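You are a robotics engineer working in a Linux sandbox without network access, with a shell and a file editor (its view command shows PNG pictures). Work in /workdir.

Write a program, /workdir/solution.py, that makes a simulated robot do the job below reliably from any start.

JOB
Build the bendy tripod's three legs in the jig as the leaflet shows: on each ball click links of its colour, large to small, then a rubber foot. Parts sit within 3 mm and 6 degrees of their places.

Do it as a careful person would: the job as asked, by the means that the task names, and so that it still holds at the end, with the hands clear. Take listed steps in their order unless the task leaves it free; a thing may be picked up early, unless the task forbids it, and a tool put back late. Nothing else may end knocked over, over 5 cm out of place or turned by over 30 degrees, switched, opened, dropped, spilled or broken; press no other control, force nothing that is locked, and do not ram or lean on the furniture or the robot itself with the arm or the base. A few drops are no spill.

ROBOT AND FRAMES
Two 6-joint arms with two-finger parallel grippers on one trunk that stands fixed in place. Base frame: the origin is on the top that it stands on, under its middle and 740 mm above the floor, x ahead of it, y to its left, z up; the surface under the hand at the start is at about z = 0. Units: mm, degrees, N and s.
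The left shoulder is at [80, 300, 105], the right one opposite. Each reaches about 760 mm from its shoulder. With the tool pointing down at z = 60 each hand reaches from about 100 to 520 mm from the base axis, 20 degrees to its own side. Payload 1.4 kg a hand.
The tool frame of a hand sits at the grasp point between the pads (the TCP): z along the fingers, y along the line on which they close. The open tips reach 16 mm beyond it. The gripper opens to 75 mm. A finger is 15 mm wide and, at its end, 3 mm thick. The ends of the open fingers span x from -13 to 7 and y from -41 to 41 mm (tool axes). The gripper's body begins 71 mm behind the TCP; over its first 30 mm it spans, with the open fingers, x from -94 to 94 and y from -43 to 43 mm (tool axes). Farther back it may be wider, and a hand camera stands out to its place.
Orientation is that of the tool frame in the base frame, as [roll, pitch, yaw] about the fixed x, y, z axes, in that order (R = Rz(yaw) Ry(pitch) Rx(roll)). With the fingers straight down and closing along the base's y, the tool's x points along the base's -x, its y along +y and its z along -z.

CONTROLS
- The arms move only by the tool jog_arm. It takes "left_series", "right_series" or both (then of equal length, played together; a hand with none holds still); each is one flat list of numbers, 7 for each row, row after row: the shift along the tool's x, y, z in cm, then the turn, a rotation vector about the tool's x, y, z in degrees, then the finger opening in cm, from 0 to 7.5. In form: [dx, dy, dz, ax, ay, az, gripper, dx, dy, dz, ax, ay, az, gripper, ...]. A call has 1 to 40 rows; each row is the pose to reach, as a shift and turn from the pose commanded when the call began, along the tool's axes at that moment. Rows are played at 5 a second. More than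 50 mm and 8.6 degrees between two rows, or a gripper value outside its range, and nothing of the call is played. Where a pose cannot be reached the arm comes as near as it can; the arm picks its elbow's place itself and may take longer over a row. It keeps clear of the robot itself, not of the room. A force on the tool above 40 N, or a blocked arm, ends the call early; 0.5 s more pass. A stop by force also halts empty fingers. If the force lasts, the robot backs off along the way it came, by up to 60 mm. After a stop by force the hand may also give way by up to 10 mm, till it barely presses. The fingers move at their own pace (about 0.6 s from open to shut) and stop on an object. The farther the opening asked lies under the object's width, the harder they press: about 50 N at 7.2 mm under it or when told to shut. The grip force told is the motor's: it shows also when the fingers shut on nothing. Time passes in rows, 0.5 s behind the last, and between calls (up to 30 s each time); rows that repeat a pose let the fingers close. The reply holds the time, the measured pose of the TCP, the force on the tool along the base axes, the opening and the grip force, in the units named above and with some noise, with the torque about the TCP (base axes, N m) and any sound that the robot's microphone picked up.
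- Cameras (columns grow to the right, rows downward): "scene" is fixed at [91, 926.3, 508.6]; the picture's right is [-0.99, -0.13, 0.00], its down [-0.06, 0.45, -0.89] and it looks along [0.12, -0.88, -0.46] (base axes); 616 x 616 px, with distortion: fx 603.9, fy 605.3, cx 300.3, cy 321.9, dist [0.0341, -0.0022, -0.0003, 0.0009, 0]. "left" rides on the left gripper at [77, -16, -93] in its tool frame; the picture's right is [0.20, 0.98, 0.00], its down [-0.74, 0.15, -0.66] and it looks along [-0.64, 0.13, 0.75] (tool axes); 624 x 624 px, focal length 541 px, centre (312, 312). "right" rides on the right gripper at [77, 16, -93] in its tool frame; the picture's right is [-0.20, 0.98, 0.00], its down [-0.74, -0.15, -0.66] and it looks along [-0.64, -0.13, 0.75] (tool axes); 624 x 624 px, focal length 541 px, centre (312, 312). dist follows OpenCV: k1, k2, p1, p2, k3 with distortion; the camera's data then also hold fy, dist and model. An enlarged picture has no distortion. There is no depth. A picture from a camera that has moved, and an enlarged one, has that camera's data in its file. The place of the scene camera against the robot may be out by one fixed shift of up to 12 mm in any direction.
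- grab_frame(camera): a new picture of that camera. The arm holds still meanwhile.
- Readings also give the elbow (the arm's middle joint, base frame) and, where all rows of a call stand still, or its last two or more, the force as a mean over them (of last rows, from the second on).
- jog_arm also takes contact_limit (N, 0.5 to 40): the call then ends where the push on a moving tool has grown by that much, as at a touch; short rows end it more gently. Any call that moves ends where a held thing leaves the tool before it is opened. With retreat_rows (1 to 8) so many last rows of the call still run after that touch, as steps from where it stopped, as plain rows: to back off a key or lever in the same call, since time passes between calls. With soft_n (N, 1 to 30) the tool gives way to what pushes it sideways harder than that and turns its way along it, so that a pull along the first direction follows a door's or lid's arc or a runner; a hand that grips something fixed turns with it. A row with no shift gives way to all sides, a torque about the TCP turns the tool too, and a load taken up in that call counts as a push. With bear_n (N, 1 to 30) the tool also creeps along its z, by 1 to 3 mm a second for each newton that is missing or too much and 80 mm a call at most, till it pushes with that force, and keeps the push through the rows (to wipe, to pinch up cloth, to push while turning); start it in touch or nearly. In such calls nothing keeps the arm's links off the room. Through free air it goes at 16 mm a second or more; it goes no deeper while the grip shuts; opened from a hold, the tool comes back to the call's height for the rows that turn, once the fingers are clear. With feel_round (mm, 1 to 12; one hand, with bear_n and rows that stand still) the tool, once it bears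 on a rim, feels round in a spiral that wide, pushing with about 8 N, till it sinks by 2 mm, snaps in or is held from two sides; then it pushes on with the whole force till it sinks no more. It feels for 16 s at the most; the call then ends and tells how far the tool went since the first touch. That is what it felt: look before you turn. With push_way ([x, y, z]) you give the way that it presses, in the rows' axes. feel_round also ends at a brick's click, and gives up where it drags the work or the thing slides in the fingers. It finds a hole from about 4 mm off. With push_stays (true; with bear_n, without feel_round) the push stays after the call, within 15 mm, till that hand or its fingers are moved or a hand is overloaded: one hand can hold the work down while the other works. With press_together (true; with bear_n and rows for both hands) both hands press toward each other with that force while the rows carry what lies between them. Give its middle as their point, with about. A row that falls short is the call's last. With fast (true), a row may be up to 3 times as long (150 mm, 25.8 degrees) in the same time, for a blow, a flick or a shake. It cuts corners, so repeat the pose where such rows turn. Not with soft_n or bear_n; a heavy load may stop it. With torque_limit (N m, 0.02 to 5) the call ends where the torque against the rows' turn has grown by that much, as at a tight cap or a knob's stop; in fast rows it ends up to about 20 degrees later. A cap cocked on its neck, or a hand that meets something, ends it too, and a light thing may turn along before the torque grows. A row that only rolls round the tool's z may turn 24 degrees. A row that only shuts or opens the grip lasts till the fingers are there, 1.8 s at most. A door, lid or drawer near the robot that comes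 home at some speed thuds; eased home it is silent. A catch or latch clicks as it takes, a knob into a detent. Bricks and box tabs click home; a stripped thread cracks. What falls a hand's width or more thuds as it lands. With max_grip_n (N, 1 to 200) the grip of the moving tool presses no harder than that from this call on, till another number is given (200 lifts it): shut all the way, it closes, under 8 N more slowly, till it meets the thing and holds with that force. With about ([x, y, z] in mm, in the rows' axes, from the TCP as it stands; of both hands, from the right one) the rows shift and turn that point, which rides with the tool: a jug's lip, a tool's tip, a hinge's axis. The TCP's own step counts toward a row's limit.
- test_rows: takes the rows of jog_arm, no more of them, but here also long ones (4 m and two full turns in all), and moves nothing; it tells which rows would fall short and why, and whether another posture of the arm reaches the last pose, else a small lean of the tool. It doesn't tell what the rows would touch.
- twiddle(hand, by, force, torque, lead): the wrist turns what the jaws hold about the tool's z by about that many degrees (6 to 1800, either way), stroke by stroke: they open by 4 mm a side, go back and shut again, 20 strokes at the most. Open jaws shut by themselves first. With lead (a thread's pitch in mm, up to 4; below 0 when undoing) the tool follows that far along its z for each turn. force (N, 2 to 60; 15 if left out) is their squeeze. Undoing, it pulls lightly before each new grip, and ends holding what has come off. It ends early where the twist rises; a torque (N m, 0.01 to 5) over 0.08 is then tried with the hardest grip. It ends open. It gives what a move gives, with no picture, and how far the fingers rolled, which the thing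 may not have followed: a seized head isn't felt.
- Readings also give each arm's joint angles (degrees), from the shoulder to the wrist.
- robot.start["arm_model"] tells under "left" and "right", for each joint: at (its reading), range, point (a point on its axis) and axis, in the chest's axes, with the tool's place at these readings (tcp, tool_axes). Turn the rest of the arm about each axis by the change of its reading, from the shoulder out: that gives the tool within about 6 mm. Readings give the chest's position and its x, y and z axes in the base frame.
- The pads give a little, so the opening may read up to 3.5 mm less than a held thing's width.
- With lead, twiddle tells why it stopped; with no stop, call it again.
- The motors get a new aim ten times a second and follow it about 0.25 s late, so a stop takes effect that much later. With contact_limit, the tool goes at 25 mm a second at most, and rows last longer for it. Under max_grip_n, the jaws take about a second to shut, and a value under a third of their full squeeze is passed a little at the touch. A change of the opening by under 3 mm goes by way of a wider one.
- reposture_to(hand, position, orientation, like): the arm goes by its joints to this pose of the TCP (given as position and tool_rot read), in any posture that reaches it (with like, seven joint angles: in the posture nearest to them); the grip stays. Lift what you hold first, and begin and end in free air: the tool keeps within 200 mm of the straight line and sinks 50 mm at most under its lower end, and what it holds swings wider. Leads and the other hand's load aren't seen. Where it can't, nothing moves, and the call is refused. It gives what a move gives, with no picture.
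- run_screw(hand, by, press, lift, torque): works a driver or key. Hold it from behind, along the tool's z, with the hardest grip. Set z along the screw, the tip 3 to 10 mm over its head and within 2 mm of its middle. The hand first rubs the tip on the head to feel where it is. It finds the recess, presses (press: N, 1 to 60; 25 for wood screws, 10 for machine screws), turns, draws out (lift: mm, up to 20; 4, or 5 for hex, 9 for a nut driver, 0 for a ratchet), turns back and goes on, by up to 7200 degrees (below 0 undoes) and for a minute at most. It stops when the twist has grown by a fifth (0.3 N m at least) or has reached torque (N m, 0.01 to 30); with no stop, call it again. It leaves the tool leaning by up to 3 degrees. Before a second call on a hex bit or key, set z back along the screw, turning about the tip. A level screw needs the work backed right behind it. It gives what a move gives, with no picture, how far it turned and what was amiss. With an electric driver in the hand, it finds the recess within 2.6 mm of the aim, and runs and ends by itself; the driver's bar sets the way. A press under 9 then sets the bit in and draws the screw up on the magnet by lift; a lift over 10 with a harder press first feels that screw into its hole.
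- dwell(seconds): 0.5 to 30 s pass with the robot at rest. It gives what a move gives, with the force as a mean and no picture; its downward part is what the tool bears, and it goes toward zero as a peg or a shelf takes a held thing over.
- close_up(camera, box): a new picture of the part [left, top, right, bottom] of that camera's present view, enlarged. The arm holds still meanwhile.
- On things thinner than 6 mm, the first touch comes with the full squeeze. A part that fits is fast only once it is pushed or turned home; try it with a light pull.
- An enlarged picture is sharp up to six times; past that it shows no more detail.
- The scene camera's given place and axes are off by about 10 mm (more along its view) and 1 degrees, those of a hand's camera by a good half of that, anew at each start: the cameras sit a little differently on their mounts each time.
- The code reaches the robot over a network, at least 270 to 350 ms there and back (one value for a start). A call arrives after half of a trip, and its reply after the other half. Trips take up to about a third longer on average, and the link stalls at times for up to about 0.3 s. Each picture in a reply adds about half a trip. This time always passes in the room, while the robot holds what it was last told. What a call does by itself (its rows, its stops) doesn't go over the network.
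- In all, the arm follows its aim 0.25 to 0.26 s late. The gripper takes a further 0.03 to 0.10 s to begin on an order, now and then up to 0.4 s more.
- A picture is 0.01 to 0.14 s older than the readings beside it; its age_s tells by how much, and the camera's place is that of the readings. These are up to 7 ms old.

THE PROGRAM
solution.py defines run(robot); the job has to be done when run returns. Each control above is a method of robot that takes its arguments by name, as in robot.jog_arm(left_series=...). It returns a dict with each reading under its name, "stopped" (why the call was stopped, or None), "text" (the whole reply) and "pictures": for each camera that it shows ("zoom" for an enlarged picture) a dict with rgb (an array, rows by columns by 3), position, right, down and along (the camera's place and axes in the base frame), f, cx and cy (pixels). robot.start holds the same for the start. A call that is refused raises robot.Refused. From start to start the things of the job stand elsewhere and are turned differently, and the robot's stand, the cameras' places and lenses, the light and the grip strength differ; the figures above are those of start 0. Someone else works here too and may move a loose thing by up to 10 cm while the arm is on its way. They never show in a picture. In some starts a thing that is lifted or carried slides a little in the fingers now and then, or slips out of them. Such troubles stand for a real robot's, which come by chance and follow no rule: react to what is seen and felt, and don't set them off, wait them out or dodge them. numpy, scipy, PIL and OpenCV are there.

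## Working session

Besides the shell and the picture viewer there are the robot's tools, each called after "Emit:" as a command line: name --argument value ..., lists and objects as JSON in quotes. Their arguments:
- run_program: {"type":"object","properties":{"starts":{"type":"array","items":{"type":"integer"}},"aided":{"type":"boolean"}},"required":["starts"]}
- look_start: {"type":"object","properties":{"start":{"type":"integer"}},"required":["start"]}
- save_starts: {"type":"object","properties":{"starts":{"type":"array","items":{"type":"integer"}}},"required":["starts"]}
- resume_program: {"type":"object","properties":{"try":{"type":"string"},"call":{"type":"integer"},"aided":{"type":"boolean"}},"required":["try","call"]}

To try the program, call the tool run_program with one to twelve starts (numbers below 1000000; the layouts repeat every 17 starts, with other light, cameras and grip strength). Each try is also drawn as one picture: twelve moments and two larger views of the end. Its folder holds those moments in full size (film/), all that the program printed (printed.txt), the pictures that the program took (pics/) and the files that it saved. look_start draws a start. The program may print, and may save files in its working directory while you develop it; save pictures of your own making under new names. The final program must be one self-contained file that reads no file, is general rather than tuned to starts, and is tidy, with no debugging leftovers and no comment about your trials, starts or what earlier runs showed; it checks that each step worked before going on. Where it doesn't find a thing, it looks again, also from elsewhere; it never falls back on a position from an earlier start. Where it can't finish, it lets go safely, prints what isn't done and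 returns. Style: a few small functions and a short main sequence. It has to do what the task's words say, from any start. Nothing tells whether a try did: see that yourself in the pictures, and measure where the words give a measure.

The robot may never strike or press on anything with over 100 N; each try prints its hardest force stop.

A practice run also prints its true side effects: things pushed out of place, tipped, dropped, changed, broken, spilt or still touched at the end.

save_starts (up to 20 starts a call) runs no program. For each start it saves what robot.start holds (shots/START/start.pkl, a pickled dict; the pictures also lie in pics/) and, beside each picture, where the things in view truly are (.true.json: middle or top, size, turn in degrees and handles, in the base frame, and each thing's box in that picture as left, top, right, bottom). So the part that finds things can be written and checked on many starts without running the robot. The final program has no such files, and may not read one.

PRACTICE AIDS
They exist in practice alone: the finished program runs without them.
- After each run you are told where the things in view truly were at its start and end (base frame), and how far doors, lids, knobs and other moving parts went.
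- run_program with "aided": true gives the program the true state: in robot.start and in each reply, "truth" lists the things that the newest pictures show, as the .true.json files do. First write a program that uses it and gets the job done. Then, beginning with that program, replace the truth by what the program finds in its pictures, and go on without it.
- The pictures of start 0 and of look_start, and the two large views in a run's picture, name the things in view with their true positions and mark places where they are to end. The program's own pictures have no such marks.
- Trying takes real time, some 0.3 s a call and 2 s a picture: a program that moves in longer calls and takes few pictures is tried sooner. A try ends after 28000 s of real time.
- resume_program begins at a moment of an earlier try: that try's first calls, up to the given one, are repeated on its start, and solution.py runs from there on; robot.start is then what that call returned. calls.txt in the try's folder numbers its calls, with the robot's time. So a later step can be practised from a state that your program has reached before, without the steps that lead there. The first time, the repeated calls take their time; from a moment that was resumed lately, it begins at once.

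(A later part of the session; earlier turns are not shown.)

```bash
cd /workdir && cat src/a_head.py src/b_vision.py
```

```text
"""Builds the bendy tripod's three legs: on each ball its three links, large to small, then a rubber foot.

The hand cameras survey the table and calibrate the arms on what they see. Each part is then
picked, measured in the fingers, lined up with its ball in one picture and pressed till it snaps.
Lengths are in mm, angles in degrees, places in the base frame.
"""
import copy
import functools
import itertools
from collections import Counter, namedtuple

import cv2
import numpy as np
from scipy.optimize import least_squares
from scipy.sparse.csgraph import dijkstra
from scipy.spatial.transform import Rotation

cv2.setNumThreads(1)

UP = np.array([0., 0., 1.])
KINDS = ('large', 'medium', 'small', 'foot')
STUD_TURN = {'orange': 0, 'teal': 120, 'white': 240}
STUD_RADIUS = 31.0
SEAT = {'stud': 0.0, 'large': 67.9, 'medium': 110.3, 'small': 148.4, 'foot': 182.7}

# Every piece is round: (radius, height) of its body's corners, and of the ball on top.
BODY = {'stud': [(16.0, 57.6), (16.5, 59.7)],
        'large': [(15.6, 0), (16.2, 1.5), (16.2, 16.3), (15.2, 20.5), (5.7, 36.6)],
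        'medium': [(13.7, 0), (14.3, 1.2), (14.3, 16.0), (13.5, 19.4), (5.1, 33.4)],
        'small': [(11.4, 0), (12.2, 1.0), (12.3, 16.0), (11.5, 20.0), (3.9, 31.3)],
        'foot': [(11.8, 0), (12.4, 1.8), (12.5, 13.4), (11.4, 21.8), (8.7, 26.5), (4.5, 29.2), (0.1, 29.8)]}
BALL = {'stud': (11.35, 70.8), 'large': (9.7, 45.3), 'medium': (8.2, 41.2), 'small': (6.85, 37.2)}
WIDTH = {'large': 32.0, 'medium': 28.0, 'small': 24.0, 'foot': 24.0}
LENGTH = {'large': 55.0, 'medium': 49.5, 'small': 44.0, 'foot': 30.0}
WAIST = 11.0

Piece = namedtuple('Piece', 'kind colour base axis')


class Setback(Exception):
    """A step did not work; the message says why."""


class DeadEnd(Setback):
    """A setback that another go would meet again, till some other part has left the table."""


# ---------------------------------------------------------------- geometry

def unit(v):
    return v / np.linalg.norm(v, axis=-1, keepdims=True)


def heading(azimuth):
    a = np.radians(azimuth)
    return np.stack([np.cos(a), np.sin(a), 0 * a], -1)


def azimuth_of(v):
    return np.degrees(np.arctan2(v[..., 1], v[..., 0]))


def wrapped(angle):
    return (angle + 180) % 360 - 180


def turned(rotvec):
    return Rotation.from_rotvec(rotvec, degrees=True).as_matrix()


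def rotvec_of(matrix):
    return Rotation.from_matrix(matrix).as_rotvec(degrees=True)


def leaning(azimuth, tilt):
    """Tool axes for fingers that point down and lean by tilt toward the azimuth."""
    angles = np.stack(np.broadcast_arrays(azimuth, 180 - np.asarray(tilt)), -1)
    return Rotation.from_euler('ZY', angles, degrees=True).as_matrix()


def carried(piece, shift, axes):
    return piece._replace(base=shift + axes @ piece.base, axis=axes @ piece.axis)


def middle(piece):
    return piece.base + piece.axis * (66 if piece.kind == 'stud' else 16)


def waist(piece):
    return piece.base + WAIST * piece.axis


def upright(piece):
    return piece.axis[2] > .8


def on_its_side(piece):
    return abs(piece.axis[2]) < .8


def lowest(piece):
    """Height of the piece's lowest point."""
    rise, level = piece.axis[2], np.hypot(*piece.axis[:2])
    radius, height = BALL.get(piece.kind, (0, 0))
    return piece.base[2] + min(height * rise - radius, *(h * rise - r * level for r, h in BODY[piece.kind]))


def resting(piece, spot, axis):
    """The piece on the table with its waist over a spot."""
    piece = piece._replace(base=spot * (1, 1, 0) - WAIST * axis, axis=axis)
    return piece._replace(base=piece.base - lowest(piece) * UP)


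def lying(piece, spot, azimuth):
    """The piece on its side, with its top toward the azimuth."""
    return resting(piece, spot, unit(heading(azimuth) - (.25 if piece.kind in BALL else 0) * UP))


def settled(piece):
    """A piece that was seen on the table, in the exact posture in which it can rest there."""
    if on_its_side(piece):
        return lying(piece, waist(piece), azimuth_of(piece.axis))
    return resting(piece, waist(piece), np.sign(piece.axis[2]) * UP)


def shaded(piece):
    """The piece as it looks in the hand's shadow."""
    return piece._replace(colour=piece.colour.replace('white', 'grey'))


def name(piece):
    return 'rubber foot' if piece.kind == 'foot' else f'{piece.kind} {piece.colour} link'


# ---------------------------------------------------------------- the arms

FOOT = np.array([60., 300., 0.])
UPPER_ARM, FOREARM, WRIST, TOOL = 264.05, 252.2, 74.0, np.array([44., 0., 165.])
LOWEST, HIGHEST = np.array([-130, -80, 42, -85, -82, -114]), np.array([130, 110, 168, 85, 82, 114])
# Outline of a finger: tool z, x of its back edge, thickness. Its front edge lies at x = 6.
FINGER = np.array([(16, -7, 3), (8, -13, 4), (0, -20, 5.5), (-8, -27, 7), (-14, -33, 9.5), (-20, -38, 12),
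                   (-27, -44, 14), (-34, -49, 16), (-42, -55, 18.5), (-52, -74, 21), (-62, -94, 24)])
# An arm's errors: joint zeros, sag, the camera's shift and turn on its mount, the TCP's shift at the start.
ERROR_USUAL = np.repeat([0, .4, 0], [6, 4, 9])
ERROR_SIZE = np.repeat([.9, 3., .25, 6., .5, 2.5], [3, 3, 4, 3, 3, 3])


def forward(foot, q):
    """TCP, tool axes and the places of shoulder, elbow and both wrist joints, for rows of joint angles."""
    out = heading(q[..., 0])
    pitch = q[..., 1:4].sum(-1) - 180
    joints = [foot + 20 * out + 105 * UP]
    for length, lean in ((UPPER_ARM, q[..., 1]), (FOREARM, q[..., 1] + q[..., 2] - 13.75), (WRIST, pitch + 180)):
        lean = np.radians(lean)[..., None]
        joints.append(joints[-1] + length * (np.sin(lean) * out + np.cos(lean) * UP))
    swing = Rotation.from_euler('ZYX', np.stack([q[..., 0], pitch, q[..., 4]], -1), degrees=True).as_matrix()
    axes = swing @ leaning(-q[..., 5], 0)
    return joints[-1] + axes @ TOOL, axes, joints


def inverse(foot, tcp, axes):
    """Joint angles for rows of tool poses; NaN where a pose is too far away."""
    wrist = tcp - axes @ TOOL - foot
    swing = azimuth_of(wrist)
    out, side = heading(swing), heading(swing + 90)
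    x, z = axes[..., 0], axes[..., 2]
    pitch = np.arctan2(-(z * out).sum(-1), -z[..., 2])
    r = (wrist * out).sum(-1) - 20 + WRIST * np.sin(pitch)
    h = wrist[..., 2] - 105 + WRIST * np.cos(pitch)
    span = np.hypot(r, h)
    with np.errstate(invalid='ignore'):
        upper = np.arctan2(r, h) - np.arccos((UPPER_ARM ** 2 + span ** 2 - FOREARM ** 2) / (2 * UPPER_ARM * span))
    fore = np.degrees(np.arctan2(r - UPPER_ARM * np.sin(upper), h - UPPER_ARM * np.cos(upper))) % 360 + 13.75
    level = unit(np.cross(side, z))
    roll = np.arctan2((np.cross(level, x) * z).sum(-1), (level * x).sum(-1))
    upper, pitch, bend, roll = np.degrees([upper, pitch, np.arcsin((z * side).sum(-1)), roll])
    return np.stack([swing, upper, fore - upper, 180 + pitch - fore, bend, roll], -1)


def joint_error(q, errors):
    """How far the joints truly stand from their readings: wrong zeros, and sag under the arm's weight."""
    upper, fore, hand, bend = np.sin(np.radians([q[..., 1], q[..., 1] + q[..., 2] - 13.75,
                                                 q[..., 1:4].sum(-1), q[..., 4]]))
    sag = np.stack([0 * upper, (upper + fore) * errors[6], fore * errors[7], hand * errors[8],
                    bend * errors[9], 0 * upper], -1)
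    return errors[:6] + sag


def given_camera(picture):
    axes = np.transpose([picture['right'], picture['down'], picture['along']])
    return np.array(picture['position']), Rotation.from_matrix(axes).as_matrix()


class Arm:
    """One arm with its gripper and camera. Poses and joint angles are true ones, unless called read."""

    def __init__(self, robot, side):
        self.robot, self.side = robot, side
        self.sign = 1 if side == 'left' else -1
        self.foot = FOOT * (1, self.sign, 1)
        self.parked = self.mirrored((35, -28, 102, 80, 0, 0))
        self.opening, self.held, self.sounds, self.stops = 75., None, [], 0
        self.fingertips, self.table_tone = [], None
        self.note(robot.start)
        self.start_q = self.read_q
        self.set_errors(ERROR_USUAL)
        (tcp, axes), (place, turn) = self.read_pose, given_camera(robot.start['pictures'][side])
        self.given_mount = axes.T @ (place - tcp), axes.T @ turn

    def mirrored(self, q):
        """This arm's joint angles for a posture of the left arm."""
        return np.array(q, float) * (self.sign, 1, 1, 1, self.sign, self.sign)

    def heard(self, sound):
        return any(sound in line for line in self.sounds)

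    def note(self, reply):
        self.read_pose = (np.array(reply[self.side + '_position']),
                          Rotation.from_euler('xyz', reply[self.side + '_tool_rot'], degrees=True).as_matrix())
        self.width, self.at_limit = reply[self.side + '_gripper_width'], 'out of reach' in reply['text']
        self.sounds += [line for line in reply['text'].splitlines() if line.startswith('heard')]

    @property
    def read_q(self):
        return inverse(self.foot, *self.read_pose)

    @property
    def q(self):
        return self.read_q + joint_error(self.read_q, self.errors)

    @property
    def pose(self):
        return forward(self.base, self.q)[:2]

    def set_errors(self, errors):
        self.errors, self.base = errors, self.base_for(errors)

    def base_for(self, errors):
        """Where the arm's foot must be taken to stand: the readings are nearly right at the start pose."""
        read, true = forward(self.foot, np.array([self.start_q, self.start_q + errors[:6]]))[0]
        return self.foot + read - true + errors[16:19]

    def reading_at(self, q):
        return q - joint_error(q - self.errors[:6], self.errors)

    def leeway(self, q):
        """How far the joints stay from their ends."""
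        read = self.reading_at(q)
        return np.nan_to_num(np.minimum(read - LOWEST, HIGHEST - read).min(-1), nan=-1)

    def joints_for(self, tcp, axes):
        q = inverse(self.base, tcp, axes)
        if np.isnan(q).any():
            raise Setback(f'a pose is too far for the {self.side} arm')
        return q

    def mount(self, errors):
        return self.given_mount[0] + errors[10:13], turned(errors[13:16]) @ self.given_mount[1]

    def camera(self, read_q, errors):
        tcp, axes, _ = forward(self.base_for(errors), read_q + joint_error(read_q, errors))
        place, turn = self.mount(errors)
        return tcp + axes @ place, axes @ turn

    def look(self):
        picture = self.robot.grab_frame(camera=self.side)['pictures'][self.side]
        place, turn = given_camera(picture)
        axes = turn @ self.given_mount[1].T
        self.read_pose = place - axes @ self.given_mount[0], axes
        return View(self, picture)

    def jog(self, rows, **limits):
        """Sends rows of shift and turn along the tool's axes; returns why they were stopped, if they were."""
        series = [float(v) for row in rows for v in (*row[:3] / 10, *row[3:], self.opening / 10)]
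        try:
            reply = self.robot.jog_arm(**{self.side + '_series': series}, **limits)
        except self.robot.Refused as refusal:
            raise Setback(f'a move was refused: {refusal}')
        self.note(reply)
        return reply['stopped']

    def play(self, rows, **limits):
        """Jogs, and makes sure that nothing stopped the arm or left its fingers."""
        stopped = self.jog(rows, **limits)
        if self.held and (stopped or self.width < WIDTH[self.held.kind] - 3):
            self.note(self.robot.dwell(seconds=1))
            if self.width < 5:
                lost, self.held = self.held, None
                self.jog(np.outer((-3, -6), np.r_[UP, 0, 0, 0]))  # the robot cuts the first move after a loss short
                raise Setback(f'the {name(lost)} slipped out')
        if stopped:
            self.stops += 1
            raise Setback(f'the {self.side} arm was stopped: {stopped}')

    def follow(self, path, pace=1.):
        """Moves along a dense path of joint angles that begins where the arm is."""
        tcps, axes, _ = forward(self.foot, self.reading_at(path))
        steps = np.maximum(np.linalg.norm(np.diff(tcps, axis=0), axis=1) / 36,
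                           np.linalg.norm(rotvec_of(axes[1:] @ axes[:-1].transpose(0, 2, 1)), axis=1) / 6.2)
        done = np.cumsum(steps) / pace
        count = int(done[-1]) + 1
        marks = np.searchsorted(done, np.linspace(0, done[-1], count + 1)[1:]) + 1
        for part in np.array_split(marks, (count + 24) // 25):
            tcp, now = self.read_pose
            self.play(np.c_[(tcps[part] - tcp) @ now, rotvec_of(now.T @ axes[part])])

    def swing_to(self, q):
        self.follow(np.linspace(self.q, q, 300))

    def slide_to(self, tcp, axes, within=None, pace=.5):
        """Moves the tool in a straight line; with a tolerance, corrects till it has truly got there."""
        lead = np.zeros(3)
        for gain in (1, .8, .7, .6, .6, .6):
            here, now = self.pose
            share = np.linspace(0, gain, 100)[:, None]
            line = here + share * (tcp - here)
            self.follow(self.joints_for(line, turned(share * rotvec_of(axes @ now.T)) @ now), pace)
            here, now = self.pose
            lead += line[-1] - here
            if np.linalg.norm(lead) > 14:
                if not self.at_limit:
                    self.nudge(-lead)
                raise Setback(f'the {self.side} arm was held up')
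            miss = max(np.linalg.norm((tcp - here) * (1, 1, .7)), np.linalg.norm(rotvec_of(axes @ now.T)))
            if within is None or miss < within:
                return
        if miss > within + 3:
            raise Setback(f'the {self.side} arm fell short')

    def nudge(self, shift):
        count = int(np.linalg.norm(shift) / 15) + 1
        self.play(np.linspace(np.zeros(6), np.r_[shift @ self.pose[1], 0, 0, 0], count + 1)[1:])

    def set_fingers(self, opening, **limits):
        self.opening = opening
        self.play(np.zeros((2, 6)), **limits)


# ---------------------------------------------------------------- seeing

RING = heading(np.arange(0., 360., 5.))[:, :2]
# For each piece: its fitted pose, the share of its visible outline that lies on edges, the share that is visible.
Fit = namedtuple('Fit', 'pieces support shown')


def ramp(x, none, full):
    return np.clip((x - none) / (full - none), 0, 1).astype(np.float32)


def cover(mask, corners, margin=2):
    polygon = cv2.convexHull(np.clip(corners, -3000, 3000).round().astype(np.int32))
    cv2.fillConvexPoly(mask, polygon, 1)
    cv2.polylines(mask, [polygon], True, 1, 2 * margin)


class Photo:
    """A hand camera's pixels. Their layers are large, so only those of the latest photos are kept."""

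    def __init__(self, arm, rgb):
        self.arm, self.rgb = arm, rgb

    @functools.lru_cache(maxsize=2)
    def layers(self):
        """The smoothed picture, its fine detail, and how much each pixel has of each colour, judged by the table's."""
< truncated lines 365-371 >
...(greenish[abs(greenish[:, 0] - np.percentile(greenish[:, 0], 30)) < .03], 0)
        tone = tone - self.arm.table_tone
        some = tone[::4, ::4]
        near = (abs(some) < (.06, .1, 1)).all(2)
        red, blue, light = cv2.split(tone - np.median(some[near], 0) if near.mean() > .05 else tone)
        table = ramp(abs(red), .08, .05) * ramp(abs(blue), .13, .08) * ramp(light, -1.2, -.9)
        orange, teal = ramp(red, .5, .75), ramp(red, -.15, -.4)
        bright = np.maximum(ramp(light, -.5, -.3), ramp(blue, .12, .08) * ramp(light, -1.2, -.9))
        return {'image': image, 'detail': log - cv2.GaussianBlur(log, (0, 0), 3),
                'table': table, 'orange': orange, 'teal': teal, 'grey': 1 - table - orange - teal,
                'white': ramp(red, .05, .1) * ramp(red, .4, .28) * ramp(blue, -.25, -.12) * bright,
                'black': ramp(light, -1.1, -1.5) * ramp(abs(red - .1), .45, .3),
                'disc': ramp(light, -.2, -.4) * ramp(abs(red - .15), .3, .2) * (1 - table)}


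class View:
    """A photo, with the place from which it was taken and a mask of what it cannot show."""

    def __init__(self, arm, picture):
        self.arm, self.read_q, self.width, self.photo = arm, arm.read_q, arm.width, Photo(arm, picture['rgb'])
        self.focal, self.centre = picture['f'], np.array([picture['cx'], picture['cy']]) - .5
        self.aim()

    def layer(self, which):
        return self.photo.layers()[which]

    def probe(self, which, pixels):
        """A layer's values at a row or a table of pixels."""
        values = cv2.remap(self.layer(which), pixels.astype(np.float32).reshape(len(pixels), -1, 2), None,
                           cv2.INTER_LINEAR, borderMode=cv2.BORDER_REPLICATE)
        return values if pixels.ndim == 3 else values[:, 0]

    def aim(self):
        """Places the camera by the arm's present calibration, and masks what the hand hides."""
        self.place, self.axes = self.arm.camera(self.read_q, self.arm.errors)
        self.blind = np.zeros(self.photo.rgb.shape[:2], np.uint8)
        hand = self.from_tool()
        for sign, section in itertools.product((-1, 1), (FINGER[:4], FINGER[3:9], FINGER[8:])):
            cover(self.blind, hand.project(np.array([(x, sign * (self.width / 2 + y), z) for z, back, thick in section
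                                                     for x in (back, 6) for y in (0, thick)])), 3)
        cover(self.blind, hand.project(np.array(list(itertools.product((-94, 7), (-70, 70), (-62, -80))))), 3)
        return self

    def from_tool(self):
        """The same picture in the tool's frame, for what is between the fingers."""
        view = copy.copy(self)
        view.place, view.axes = self.arm.mount(self.arm.errors)
        view.blind = np.zeros_like(self.blind)
        return view

    def hide(self, pieces):
        """The same picture with these pieces masked."""
        view = copy.copy(self)
        view.blind = self.blind.copy()
        for piece in pieces:
            if (middle(piece) - self.place) @ self.axes[:, 2] > 40:
                for polygon in outline(self, piece)[2]:
                    cover(view.blind, polygon, 3)
        return view

    def project(self, points):
        seen = (points - self.place) @ self.axes
        return self.centre + self.focal * seen[..., :2] / np.maximum(seen[..., 2:], 1)

    def scale(self, point):
        return self.focal / max((point - self.place) @ self.axes[:, 2], 1)

    def at_height(self, pixel, z):
        ray = self.axes @ np.r_[(pixel - self.centre) / self.focal, 1]
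        return self.place + ray * (z - self.place[2]) / min(ray[2], -1e-3)

    def shows(self, pixels, blind=None):
        blind = self.blind if blind is None else blind
        column, row = np.clip(pixels, 0, len(blind) - 1).astype(int).T
        return ((pixels > 4) & (pixels < len(blind) - 5)).all(-1) & (blind[row, column] == 0)


def across(axis):
    """Two unit vectors at right angles to the axis and to each other."""
    return np.linalg.svd(axis[None])[2][1:]


def silhouette(view, points):
    """Evenly spread points on the edge of a convex body's picture, their outward normals and the corners."""
    pixels = view.project(points)
    order = cv2.convexHull(pixels.astype(np.float32), returnPoints=False)[:, 0]
    order = np.r_[order, order[0]]
    sides = np.diff(pixels[order], axis=0)
    along = np.r_[0, np.cumsum(np.hypot(*sides.T) + 1e-9)]
    marks = np.linspace(1e-10, along[-1], int(np.clip(along[-1] / 3, 12, 120)), endpoint=False)
    normals = unit(sides[np.searchsorted(along, marks) - 1, ::-1] * (1, -1) + 1e-9)
    return np.transpose([np.interp(marks, along, c) for c in points[order].T]), normals, pixels[order]


def outline(view, piece):
    """Points and normals on the edge of a piece's picture, and the polygons that its body and its ball cover."""
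    ring = RING @ across(piece.axis)
    shapes = [silhouette(view, np.vstack([piece.base + h * piece.axis + r * ring for r, h in BODY[piece.kind]]))]
    if piece.kind not in BALL:
        return shapes[0][0], shapes[0][1], [shapes[0][2]]
    radius, height = BALL[piece.kind]
    sight = piece.base + height * piece.axis - view.place
    nearer = min(radius ** 2 / (sight @ sight), .9)
    shapes.append(silhouette(view, view.place + (1 - nearer) * sight
                             + radius * np.sqrt(1 - nearer) * RING @ across(unit(sight))))
    outer = [(view.project(mine[0]) @ other[1].T - (view.project(other[0]) * other[1]).sum(1)).max(1) > 2
             for mine, other in (shapes, shapes[::-1])]
    points, normals = (np.vstack([shape[i][keep] for shape, keep in zip(shapes, outer)]) for i in (0, 1))
    return points, normals, [shape[2] for shape in shapes]


def in_front(view, piece, others):
    distance = np.linalg.norm(middle(piece) - view.place)
    return [other for other in others if np.linalg.norm(middle(other) - view.place) < distance]


def visible_outlines(view, pieces):
    """For each piece the points and normals of its outline that nothing hides, and which share of it they are."""
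    blind, result = view.blind.copy(), [None] * len(pieces)
    for i in np.argsort([np.linalg.norm(middle(piece) - view.place) for piece in pieces]):
        points, normals, polygons = outline(view, pieces[i])
        seen = view.shows(view.project(points), blind)
        result[i] = points[seen], normals[seen], seen.sum() / max(len(seen), 1)
        for polygon in polygons:
            cover(blind, polygon)
    return result


def edge_likeness(view, colour, pixels, normals):
    """How much each pixel looks like an edge with this colour on its inner side."""
    step = np.linalg.norm(view.probe('detail', pixels + normals) - view.probe('detail', pixels - normals), axis=-1)
    inner, outer = (view.probe(colour, pixels + side * normals) for side in (-2.5, 2.5))
    return step / (step + .08) * np.maximum(.4 + inner - .7 * outer, .15)


def edge_offsets(view, colour, pixels, normals, reach):
    """How far along each normal the likeliest edge lies, and how good an edge it is."""
    offsets = np.arange(-reach - 1.5, reach + 1.6, .5)
    line = pixels[:, None] + offsets[:, None] * normals[:, None]
    values = view.probe('image', line)
    slope = np.linalg.norm(values[:, 4:] - values[:, :-4], axis=2)
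    before, here, after = slope[:, :-2], slope[:, 1:-1], slope[:, 2:]
    likeness = edge_likeness(view, colour, line[:, 3:-3], normals[:, None]) * (here >= np.maximum(before, after))
    best = np.arange(len(pixels)), (likeness * (1 - .5 * (offsets[3:-3] / reach) ** 2)).argmax(1)
    peak = .25 * (before - after)[best] / np.minimum((before + after - 2 * here)[best], -1e-6)
    return offsets[3:-3][best[1]] + np.clip(peak, -.25, .25), likeness[best]


def best_shift(view, pieces, pivot, search):
    """The shift across the line of sight, of at most search, that puts most of the outlines on edges."""
    scale = view.scale(pivot)
    steps = np.linspace(-1, 1, 2 * int(min(search * scale / 2, 20)) + 3) * search * scale
    shifts = np.array(list(itertools.product(steps, steps)))
    score = -1e-6 * np.hypot(*shifts.T)
    for piece, (points, normals, _) in zip(pieces, visible_outlines(view, pieces)):
        if len(points):
            score += edge_likeness(view, piece.colour, view.project(points[::2])[:, None] + shifts,
                                   normals[::2, None]).sum(0)
    return view.axes[:, :2] @ shifts[score.argmax()] / scale


def displaced(pieces, pivot, motion):
    """The pieces after a shift and a turn about the pivot."""
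    turn = turned(motion[3:])
    return [carried(piece, pivot + motion[:3] - turn @ pivot, turn) for piece in pieces]


def fit(view, pieces, spread, search=0., play=2.):
    """Moves the pieces, as one body, till their outlines lie on the picture's edges.

    spread is the likely error of their pose (three shifts, three turns), search how far off it may be
    at worst, play how far an outline may still be from its edge after the search.
    """
    pivot = np.mean([middle(piece) for piece in pieces], 0)
    stiffness = 1 / np.square(spread)
    x = np.r_[best_shift(view, pieces, pivot, search) if search else np.zeros(3), 0, 0, 0]
    fine = max(1.5, .7 * view.scale(pivot))
    for reach in np.geomspace(np.clip(play * view.scale(pivot), 1.5 * fine, 20), fine + .5, 5).round():
        moved = displaced(pieces, pivot, x)
        outlines = visible_outlines(view, moved)
        edges = [edge_offsets(view, piece.colour, view.project(points), normals, reach) if len(points) else ([], [])
                 for piece, (points, normals, _) in zip(moved, outlines)]
        points, normals = (np.vstack([o[i] for o in outlines]) for i in (0, 1))
        offsets, likeness = (np.concatenate([e[i] for e in edges]) for i in (0, 1))
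        seen = (points - view.place) @ view.axes
        pull = np.c_[normals, -(normals * seen[:, :2]).sum(1) / seen[:, 2]] @ view.axes.T * view.focal / seen[:, 2:]
        slopes = np.c_[pull, np.radians(np.cross(points - pivot - x[:3], pull))]
        step = np.zeros(6)
        for _ in range(4):
            weight = ramp(likeness, .03, .3) / (1 + ((offsets - slopes @ step) / (reach / 4)) ** 2)
            step = np.linalg.solve(slopes.T * weight @ slopes + np.diag(stiffness),
                                   slopes.T @ (weight * offsets) - stiffness * x)
        x = x + step
    support = [(ramp(np.array(good), .05, .2) * ramp(np.abs(off), fine, fine / 2)).sum() / max(len(off), 1)
               for off, good in edges]
    return Fit(displaced(pieces, pivot, x), support, [shown for _, _, shown in outlines])


def filled(view, piece):
    """How well the picture shows the piece's colour just inside its outline."""
    points, normals, _ = visible_outlines(view, [piece])[0]
    inside = view.project(points) - 2.5 * view.scale(middle(piece)) * normals
    return view.probe(piece.colour, inside).mean()


def blobs(view):
    """The round patches of a part's size: colour, pixel, and whether the table or the head's disc surrounds them."""
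    found = []
    for colour in (*STUD_TURN, 'black'):
        mask = cv2.morphologyEx((view.layer(colour) > .5).astype(np.uint8), cv2.MORPH_CLOSE, np.ones((3, 3)))
        _, labels, sizes, _ = cv2.connectedComponentsWithStats(1 - mask, connectivity=4)
        mask[sizes[labels, cv2.CC_STAT_AREA] < 250] = 1
        depth = cv2.distanceTransform(mask & (1 - view.blind), cv2.DIST_L2, 5)
        rows, columns = np.nonzero((depth > 5) & (depth == cv2.dilate(depth, np.ones((15, 15)))))
        taken = []
        for radius, *pixel in sorted(zip(depth[rows, columns], columns, rows), reverse=True):
            if any(np.hypot(*(other - pixel)) < 1.5 * size for other, size in taken):
                continue
            pixel = np.array(pixel)
            taken.append((pixel, radius))
            place = view.at_height(pixel, 13)
            around = pixel + (1.25 * radius + 4) * RING
            around = around[view.shows(around)]
            if 7 < radius / view.scale(place) < 22 and np.linalg.norm(place - view.place) < 800 and len(around) > 30:
                found += [(colour, pixel, ground) for ground in ('table', 'disc')
                          if view.probe(ground, around).mean() > .35]
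    return found


def postures(view, pixel, piece, fallen):
    """The piece standing where a pixel shows it and, if it may have fallen, upside down and on its side."""
    yield piece._replace(base=view.at_height(pixel, middle(piece)[2] - 3) * (1, 1, 0))
    if fallen:
        inverted = resting(piece, piece.base, -UP)
        yield resting(piece, view.at_height(pixel, waist(inverted)[2] - 2), -UP)
        for azimuth in range(0, 360, 30):
            yield lying(piece, view.at_height(pixel, WIDTH[piece.kind] / 2), azimuth)


def freedom(piece, shift, lift):
    """The likely errors in the pose of a piece that rests on the table."""
    return (shift, shift, lift, *((1, 1, 12) if on_its_side(piece) else (.3, .3, .3)))


def find_pieces(view, fallen=()):
    """The parts and the studs in a picture, with scores; fallen names the kinds and colours that need not stand."""
    found = []
    for colour, pixel, ground in blobs(view):
        kinds = {'table': KINDS[:3], 'disc': ('stud',)} if colour != 'black' else {'table': ('foot',), 'disc': ()}
        guesses = []
        for kind in kinds[ground]:
            for guess in postures(view, pixel, Piece(kind, colour, np.zeros(3), UP), (kind, colour) in fallen):
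                (piece,), (support,), (shown,) = fit(view, [guess], freedom(guess, 30, 6), search=7, play=3)
                if shown > .55 and filled(view, piece) > .6:
                    lift = piece.base[2] - guess.base[2]
                    guesses.append((support - .3 * (1 - shown) - (lift / 35) ** 2 - .03 * (not upright(piece)), piece))
        found += [max(guesses, key=lambda guess: guess[0])] if guesses else []
    return [(score, piece) for score, piece in found if score > .55]


def find_fingertips(views):
    """Pairs of a fingertip's place on the tool and its direction from the camera, from pictures with one opening."""
    hand = views[0].from_tool()
    greys = [cv2.GaussianBlur(view.photo.rgb.mean(2, np.float32), (0, 0), .8) for view in views]
    steady, pairs = np.percentile(greys, 75, axis=0), []
    for sign in (-1, 1) if hand.width > 20 else (0,):
        tip = np.array([5.5, sign * (hand.width / 2 + 1.2), 15.3])
        left, top = np.maximum(hand.project(tip).astype(int) - 70, 0)
        window = steady[top:top + 150, left:left + 140]
        dark = (window < np.percentile(window, [5, 70]).mean()).astype(np.uint8)
        _, labels, sizes, _ = cv2.connectedComponentsWithStats(dark)
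        rows, columns = np.nonzero(labels == 1 + sizes[1:, cv2.CC_STAT_AREA].argmax())
        pixel = np.array([left + columns[rows < rows.min() + 3].mean(), top + rows.min() - .5])
        pairs.append((tip, (pixel - hand.centre) / hand.focal))
    return pairs
```

```bash
cd /workdir && cat src/c_bench.py
```

```text
# ---------------------------------------------------------------- what stands on the table

Sighting = namedtuple('Sighting', 'arm read_q seen blur')
# Each piece as upright posts that enclose it: height of the top, radius.
POSTS = {'stud': [(60, 16.5), (82, 11.5)], 'large': [(27, 16.5), (55, 11)], 'medium': [(26, 14.5), (49.5, 9.5)],
         'small': [(25, 12.5), (44, 8)], 'foot': [(30, 12.5)]}
CELL, MAP_CORNER, MAP_SIZE = 4., np.array([-100., -700., 0.]), (225, 350)
MAP_POINTS = MAP_CORNER + CELL * np.stack([*np.indices(MAP_SIZE), np.zeros(MAP_SIZE)], -1)


class Mark:
    """A piece and the sightings of it. Once the piece has gone from there, the mark only serves the calibration.

    trust is 1 for what the survey saw, and less for what only single pictures have shown since.
    """

    def __init__(self, piece, sightings, trust=1.):
        self.piece, self.sightings, self.trust, self.there = piece, sightings, trust, True

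    def as_shown_in(self, view):
        """The piece where a view has sighted it, or else where it is thought to be."""
        seen = [view.place + view.axes @ s.seen for s in self.sightings if s.read_q is view.read_q]
        return self.piece._replace(base=self.piece.base + (seen[0] - middle(self.piece) if seen else 0))


def sighting(view, piece):
    """Where a camera saw a piece, in the camera's own frame; one of unknown kind is placed only roughly."""
    seen = (middle(piece) - view.place) @ view.axes
    sideways = (.5 if piece.kind else 2.5) + .003 * seen[2]
    return Sighting(view.arm, view.read_q, seen, (sideways, sideways, seen[2] * (.025 if piece.kind else 9)))


def offset(view, expected, seen):
    """How far from where it is expected a piece was seen, beyond what one picture leaves open."""
    off, sight = middle(seen) - middle(expected), middle(seen) - view.place
    distance = np.linalg.norm(sight)
    return max(abs(off @ unit(sight)) - .08 * distance, np.linalg.norm(np.cross(off, unit(sight))) - .015 * distance)


def vacant(view, piece):
    """Whether the picture shows, from near enough, bare table where the piece should be."""
    scale = view.scale(middle(piece))
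    pixels = view.project(middle(piece)) + scale * np.vstack([4 * RING, 10 * RING])
    return scale > 1.2 and view.shows(pixels).all() and view.probe('table', pixels).mean() > .9


def calibrate(arms, marks):
    """Adjusts the arms' errors and the marks' places so that they best explain all sightings."""
    size = len(ERROR_SIZE)
    middles = np.array([middle(mark.piece) for mark in marks])
    rows = [[(i, *s[1:]) for i, mark in enumerate(marks) for s in mark.sightings if s.arm is arm] for arm in arms]
    rows = [[np.array(column) for column in zip(*row)] for row in rows]

    def misfit(x):
        places = middles + np.pad(x[2 * size:].reshape(-1, 2), ((0, 0), (0, 1)))
        parts = []
        for arm, errors, row in zip(arms, x[:2 * size].reshape(2, size), rows):
            if row:
                index, read_q, seen, blur = row
                place, axes = arm.camera(read_q, errors)
                expected = np.einsum('ni,nij->nj', places[index] - place, axes)
                off = (np.c_[expected[:, :2] * seen[:, 2:] / expected[:, 2:], expected[:, 2]] - seen) / blur
                parts.append(off / (1 + (off ** 2).sum(1, keepdims=True) / 9) ** .3)
            place, axes = arm.mount(errors)
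            for tip, direction in arm.fingertips:
                seen = (tip - place) @ axes
                parts.append((seen[:2] - direction * seen[2]) / .25)
            parts.append((errors - ERROR_USUAL) / ERROR_SIZE)
        return np.concatenate([part.ravel() for part in parts] + [x[2 * size:] / 100])

    x = least_squares(misfit, np.r_[arms[0].errors, arms[1].errors, np.zeros(2 * len(marks))], ftol=1e-3).x
    for arm, errors in zip(arms, x[:2 * size].reshape(2, size)):
        arm.set_errors(errors)
    for mark, shift in zip(marks, x[2 * size:].reshape(-1, 2)):
        mark.piece = mark.piece._replace(base=mark.piece.base + [*shift, 0])


def landmarks(found, gate):
    """Groups finds (score, piece, view) of one kind and colour that lie together; the best supported come first."""
    marks = []
    while found:
        groups = [[b for b in found if b[1][:2] == a[1][:2] and np.hypot(*(a[1].base - b[1].base)[:2]) < gate]
                  for a in found]
        group = max(groups, key=lambda group: sum(score for score, _, _ in group))
        piece = group[0][1]._replace(base=np.median([p.base for _, p, _ in group], 0) * (1, 1, 0), axis=UP)
        marks.append(Mark(piece, [sighting(view, seen) for _, seen, view in group]))
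        found = [b for b in found if not any(b is member for member in group)
                 and (b[1].colour != piece.colour or np.hypot(*(b[1].base - piece.base)[:2]) > 20)]
    return marks


def calibrate_roughly(arms, views):
    """Makes the patches of colour that the views show fall together on the table."""
    patches = [(view, colour, pixel) for view in views for colour, pixel, ground in blobs(view) if ground == 'table']
    for gate in (70, 40, 20):
        for view in views:
            view.aim()
        found = [(1, Piece(None, colour, view.at_height(pixel, 16) * (1, 1, 0), UP), view)
                 for view, colour, pixel in patches]
        calibrate(arms, [mark for mark in landmarks(found, gate) if len(mark.sightings) > 1])


def table_map(views):
    """For each cell of the table's plane: 1 where the table was seen, -1 where only something else, 0 if unseen."""
    points = MAP_POINTS.reshape(-1, 3)
    seen, bare = np.zeros((2, len(points)), bool)
    for view in views:
        pixels = view.project(points)
        shown = view.shows(pixels) & (np.linalg.norm(points - view.place, axis=1) < 900)
        seen |= shown
        bare |= shown & (view.probe('table', pixels.reshape(*MAP_SIZE, 2)).ravel() > .5)
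    return (2. * bare - seen).reshape(MAP_SIZE).astype(np.float32)


def find_leaflet(ground):
    """Middle of the leaflet's lower edge and the azimuth in which it leans back."""
    offsets = CELL * (np.indices((131, 131)) - 65).transpose(1, 2, 0)
    best = -np.inf, None, None
    for azimuth in np.arange(-70., 71., 2.):
        behind, along = offsets @ heading(azimuth)[:2], abs(offsets @ heading(azimuth + 90)[:2])
        pattern = (abs(behind) < 32) * np.where(behind < 0, along < 240, 4. * (along < 240) - 5. * (along < 210))
        score = cv2.filter2D(ground, -1, pattern.astype(np.float32), borderType=cv2.BORDER_CONSTANT)
        cell = np.unravel_index(score.argmax(), score.shape)
        best = max(best, (score[cell], MAP_POINTS[cell], azimuth), key=lambda entry: entry[0])
    return best[1:]


def find_wall(ground, lean):
    """The normal and the distance of the table's edge behind the leaflet, where a wall may rise."""
    normals = heading(lean + np.arange(-15, 16))
    depths = MAP_POINTS[cv2.erode((ground > 0).astype(np.uint8), np.ones((7, 7))) > 0] @ normals.T
    best = (depths > depths.max(0) - 12).sum(0).argmax()
    return normals[best], depths[:, best].max()


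def find_studs(marks):
    """The two or three best seen studs of different colours that stand as far apart as those on the head."""
    studs = [[mark for mark in marks if mark.piece[:2] == ('stud', colour)] for colour in STUD_TURN]
    heads = [list(head) for count in (3, 2) for some in itertools.combinations(studs, count)
             for head in itertools.product(*some)
             if all(abs(np.linalg.norm(a.piece.base - b.piece.base) - STUD_RADIUS * np.sqrt(3)) < 7
                    for a, b in itertools.combinations(head, 2))]
    return max(heads, key=lambda head: sum(len(mark.sightings) for mark in head), default=[])


def head_pose(studs):
    """Centre of the head, and the azimuth of its orange stud, from two or three studs."""
    places = np.array([complex(*stud.base[:2]) for stud in studs])
    model = STUD_RADIUS * np.exp(1j * np.radians([STUD_TURN[stud.colour] for stud in studs]))
    turn = np.angle(((places - places.mean()) * (model - model.mean()).conj()).sum())
    centre = places.mean() - model.mean() * np.exp(1j * turn)
    return np.array([centre.real, centre.imag, 0]), np.degrees(turn)


def posts(piece):
    """Upright posts that enclose a piece: x, y, height of the top, radius."""
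    if upright(piece):
        return [(*(piece.base + h * UP), r) for h, r in POSTS[piece.kind]]
    return [(*(piece.base + max(h - 13, 11) * piece.axis + (r + 2) * UP), r + 3) for h, r in POSTS[piece.kind]]


def beyond(*gaps):
    """Distance to a convex body, from how far a point lies beyond each of its faces."""
    return np.sqrt(sum(np.maximum(gap, 0) ** 2 for gap in gaps))


class Bench:
    """What is known of the table: the head with what is built on it, the loose parts and the leaflet."""

    def __init__(self, robot):
        self.arms = [Arm(robot, 'left'), Arm(robot, 'right')]
        self.marks, self.studs = [], []
        self.built = dict.fromkeys(STUD_TURN, 0)
        self.ground = self.leaflet = self.wall = None
        self.searches, self.failures = Counter(), []

    @property
    def head(self):
        return head_pose([mark.piece for mark in self.studs])

    def other(self, arm):
        return self.arms[arm is self.arms[0]]

    def loose(self, kind=None, colour=None):
        return [mark for mark in self.marks if mark.there and (kind is None or mark.piece[:2] == (kind, colour))]

    def with_only(self, marks):
        """The bench as it would be with no loose parts but these."""
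        bench = copy.copy(self)
        bench.marks = marks
        return bench

    def needed(self, kind, colour):
        """How many such parts the legs still lack."""
        return sum(self.built[leg] <= KINDS.index(kind) for leg in STUD_TURN if colour in (leg, 'black'))

    def likeliest(self, kind, colour):
        return sorted(self.loose(kind, colour), key=lambda mark: -mark.trust)[:self.needed(kind, colour)]

    def accounted_for(self, kind, colour, trust=0.):
        """Whether all parts of this sort are known with that much trust."""
        return sum(mark.trust >= trust for mark in self.loose(kind, colour)) >= self.needed(kind, colour)

    def failed_at(self, piece):
        """The arms and tilts with which taking or leaving something has failed where this piece is."""
        return [(arm, tilt) for place, arm, tilt in self.failures if np.linalg.norm(place - waist(piece)) < 30]

    def seat(self, leg, kind):
        """The piece of this kind as it is to sit on a leg."""
        centre, turn = self.head
        base = centre + STUD_RADIUS * heading(turn + STUD_TURN[leg]) + SEAT[kind] * UP
        return Piece(kind, 'black' if kind == 'foot' else leg, base, UP)

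    def leg(self, leg):
        return [self.seat(leg, kind) for kind in ('stud', *KINDS[:self.built[leg]])]

    def legs(self):
        return [piece for leg in STUD_TURN for piece in self.leg(leg)]

    def fixed_distance(self, points):
        """How far points are from the jig, its brackets, the head, the leaflet, the wall and the robot's post."""
        height = points[..., 2]
        (centre, turn), (edge, lean), (normal, depth) = self.head, self.leaflet, self.wall
        u, v = ((points - centre) @ heading(turn + quarter) for quarter in (0, 90))
        behind, along = ((points - edge) @ heading(lean + quarter) for quarter in (0, 90))
        return np.min([beyond(abs(u) - 53, abs(v) - 53, height - 46), beyond(abs(u) - 12, abs(v) - 73, height - 4),
                       beyond(np.hypot(u, v) - 49, height - 58),
                       beyond(abs(along) - 210, .45 * height - .89 * behind, height - 265, behind - 193),
                       beyond(depth - points @ normal),
                       beyond(np.hypot(points[..., 0], points[..., 1]) - np.where(height < 85, 51, 35))], 0)

    def distance(self, points, spare=None):
        """How far points are from everything on the table, but for what stands at the place spare."""
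        standing = [post for piece in self.legs() + [mark.piece for mark in self.loose()]
                    if spare is None or np.hypot(*(waist(piece) - spare)[:2]) > 16 for post in posts(piece)]
        nearest = self.fixed_distance(points)
        x, y, z = np.moveaxis(points, -1, 0).copy()
        for post_x, post_y, top, radius in standing:
            nearest = np.minimum(nearest, beyond(np.hypot(x - post_x, y - post_y) - radius, z - top))
        return nearest

    def hide_before(self, view, piece, others):
        """The view with all masked that may stand before a piece: the others, the legs and the jig with the head."""
        view, (centre, turn) = view.hide(in_front(view, piece, others + self.legs())), self.head
        face = max(heading(turn + np.arange(0, 360, 90)), key=lambda normal: normal @ (middle(piece) - centre))
        if face @ (view.place - centre) < 53:
            jig = [75 * heading(turn + np.arange(45, 360, 90)) + height * UP for height in (0, 46)]
            head = 49 * heading(np.arange(0, 360, 20)) + 58 * UP
            cover(view.blind, view.project(centre + np.vstack([*jig, head])), 3)
        return view

    def plausible(self, piece):
        """Whether a loose part can be there."""
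        spot = waist(piece) * (1, 1, 0)
        around = self.ground[np.linalg.norm(MAP_POINTS - spot, axis=2) < 30]
        return self.fixed_distance(spot) > 6 and (around > 0).any()

    def calibrate(self):
        calibrate(self.arms, [mark for mark in self.marks + self.studs if mark.sightings])

    def map_table(self, views):
        self.ground = table_map([view.aim() for view in views])
        self.leaflet = find_leaflet(self.ground)
        self.wall = find_wall(self.ground, self.leaflet[1])

    def take_stock(self, views):
        """Calibrates the arms on the views and finds the head, the leaflet and the parts; false if there is no head."""
        for arm, shut in itertools.product(self.arms, (True, False)):
            arm.fingertips += find_fingertips([view for view in views if view.arm is arm and (view.width < 20) == shut])
        calibrate_roughly(self.arms, views)
        marks = landmarks([(*find, view) for view in views for find in find_pieces(view.aim())], 18)
        self.studs = find_studs(marks)
        if not self.studs:
            return False
        self.map_table(views)
        for mark in marks:
            if mark.piece.kind != 'stud' and self.plausible(mark.piece) and not self.accounted_for(*mark.piece[:2]):
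                self.marks.append(mark)
        self.calibrate()
        self.map_table(views)
        return True

    def see_parts(self, view):
        """Brings the loose parts up to date with a view; tells whether any has been moved."""
        known = self.loose()
        for mark in known:
            mark.there = not vacant(view, mark.piece)
        sorts = {self.seat(leg, kind)[:2] for leg in STUD_TURN for kind in KINDS}
        disturbed = {sort for sort in sorts if not self.accounted_for(*sort, trust=1)}
        for score, piece in find_pieces(view.hide(self.legs()), disturbed):
            distance = np.linalg.norm(piece.base - view.place)
            if piece.kind == 'stud' or not self.needed(*piece[:2]) or not self.plausible(piece):
                continue
            trust = score - distance / 3000
            offsets = {mark: offset(view, mark.piece, piece) for mark in self.loose()
                       if mark.piece.colour == piece.colour}
            near = [mark for mark in sorted(offsets, key=offsets.get) if offsets[mark] < 21]
            same = [mark for mark in near if mark.piece.kind == piece.kind and mark.piece.axis @ piece.axis > .94
                    and (mark.trust >= trust or offsets[mark] < 9)]
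            if same:
                same[0].sightings.append(sighting(view, piece))
                same[0].trust = max(same[0].trust, trust)
            elif score > .72 and distance < 700 and all(mark.trust < trust for mark in near):
                for mark in near:
                    mark.there = False
                self.marks.append(Mark(settled(piece), [sighting(view, piece)], trust))
        return self.loose() != known
```

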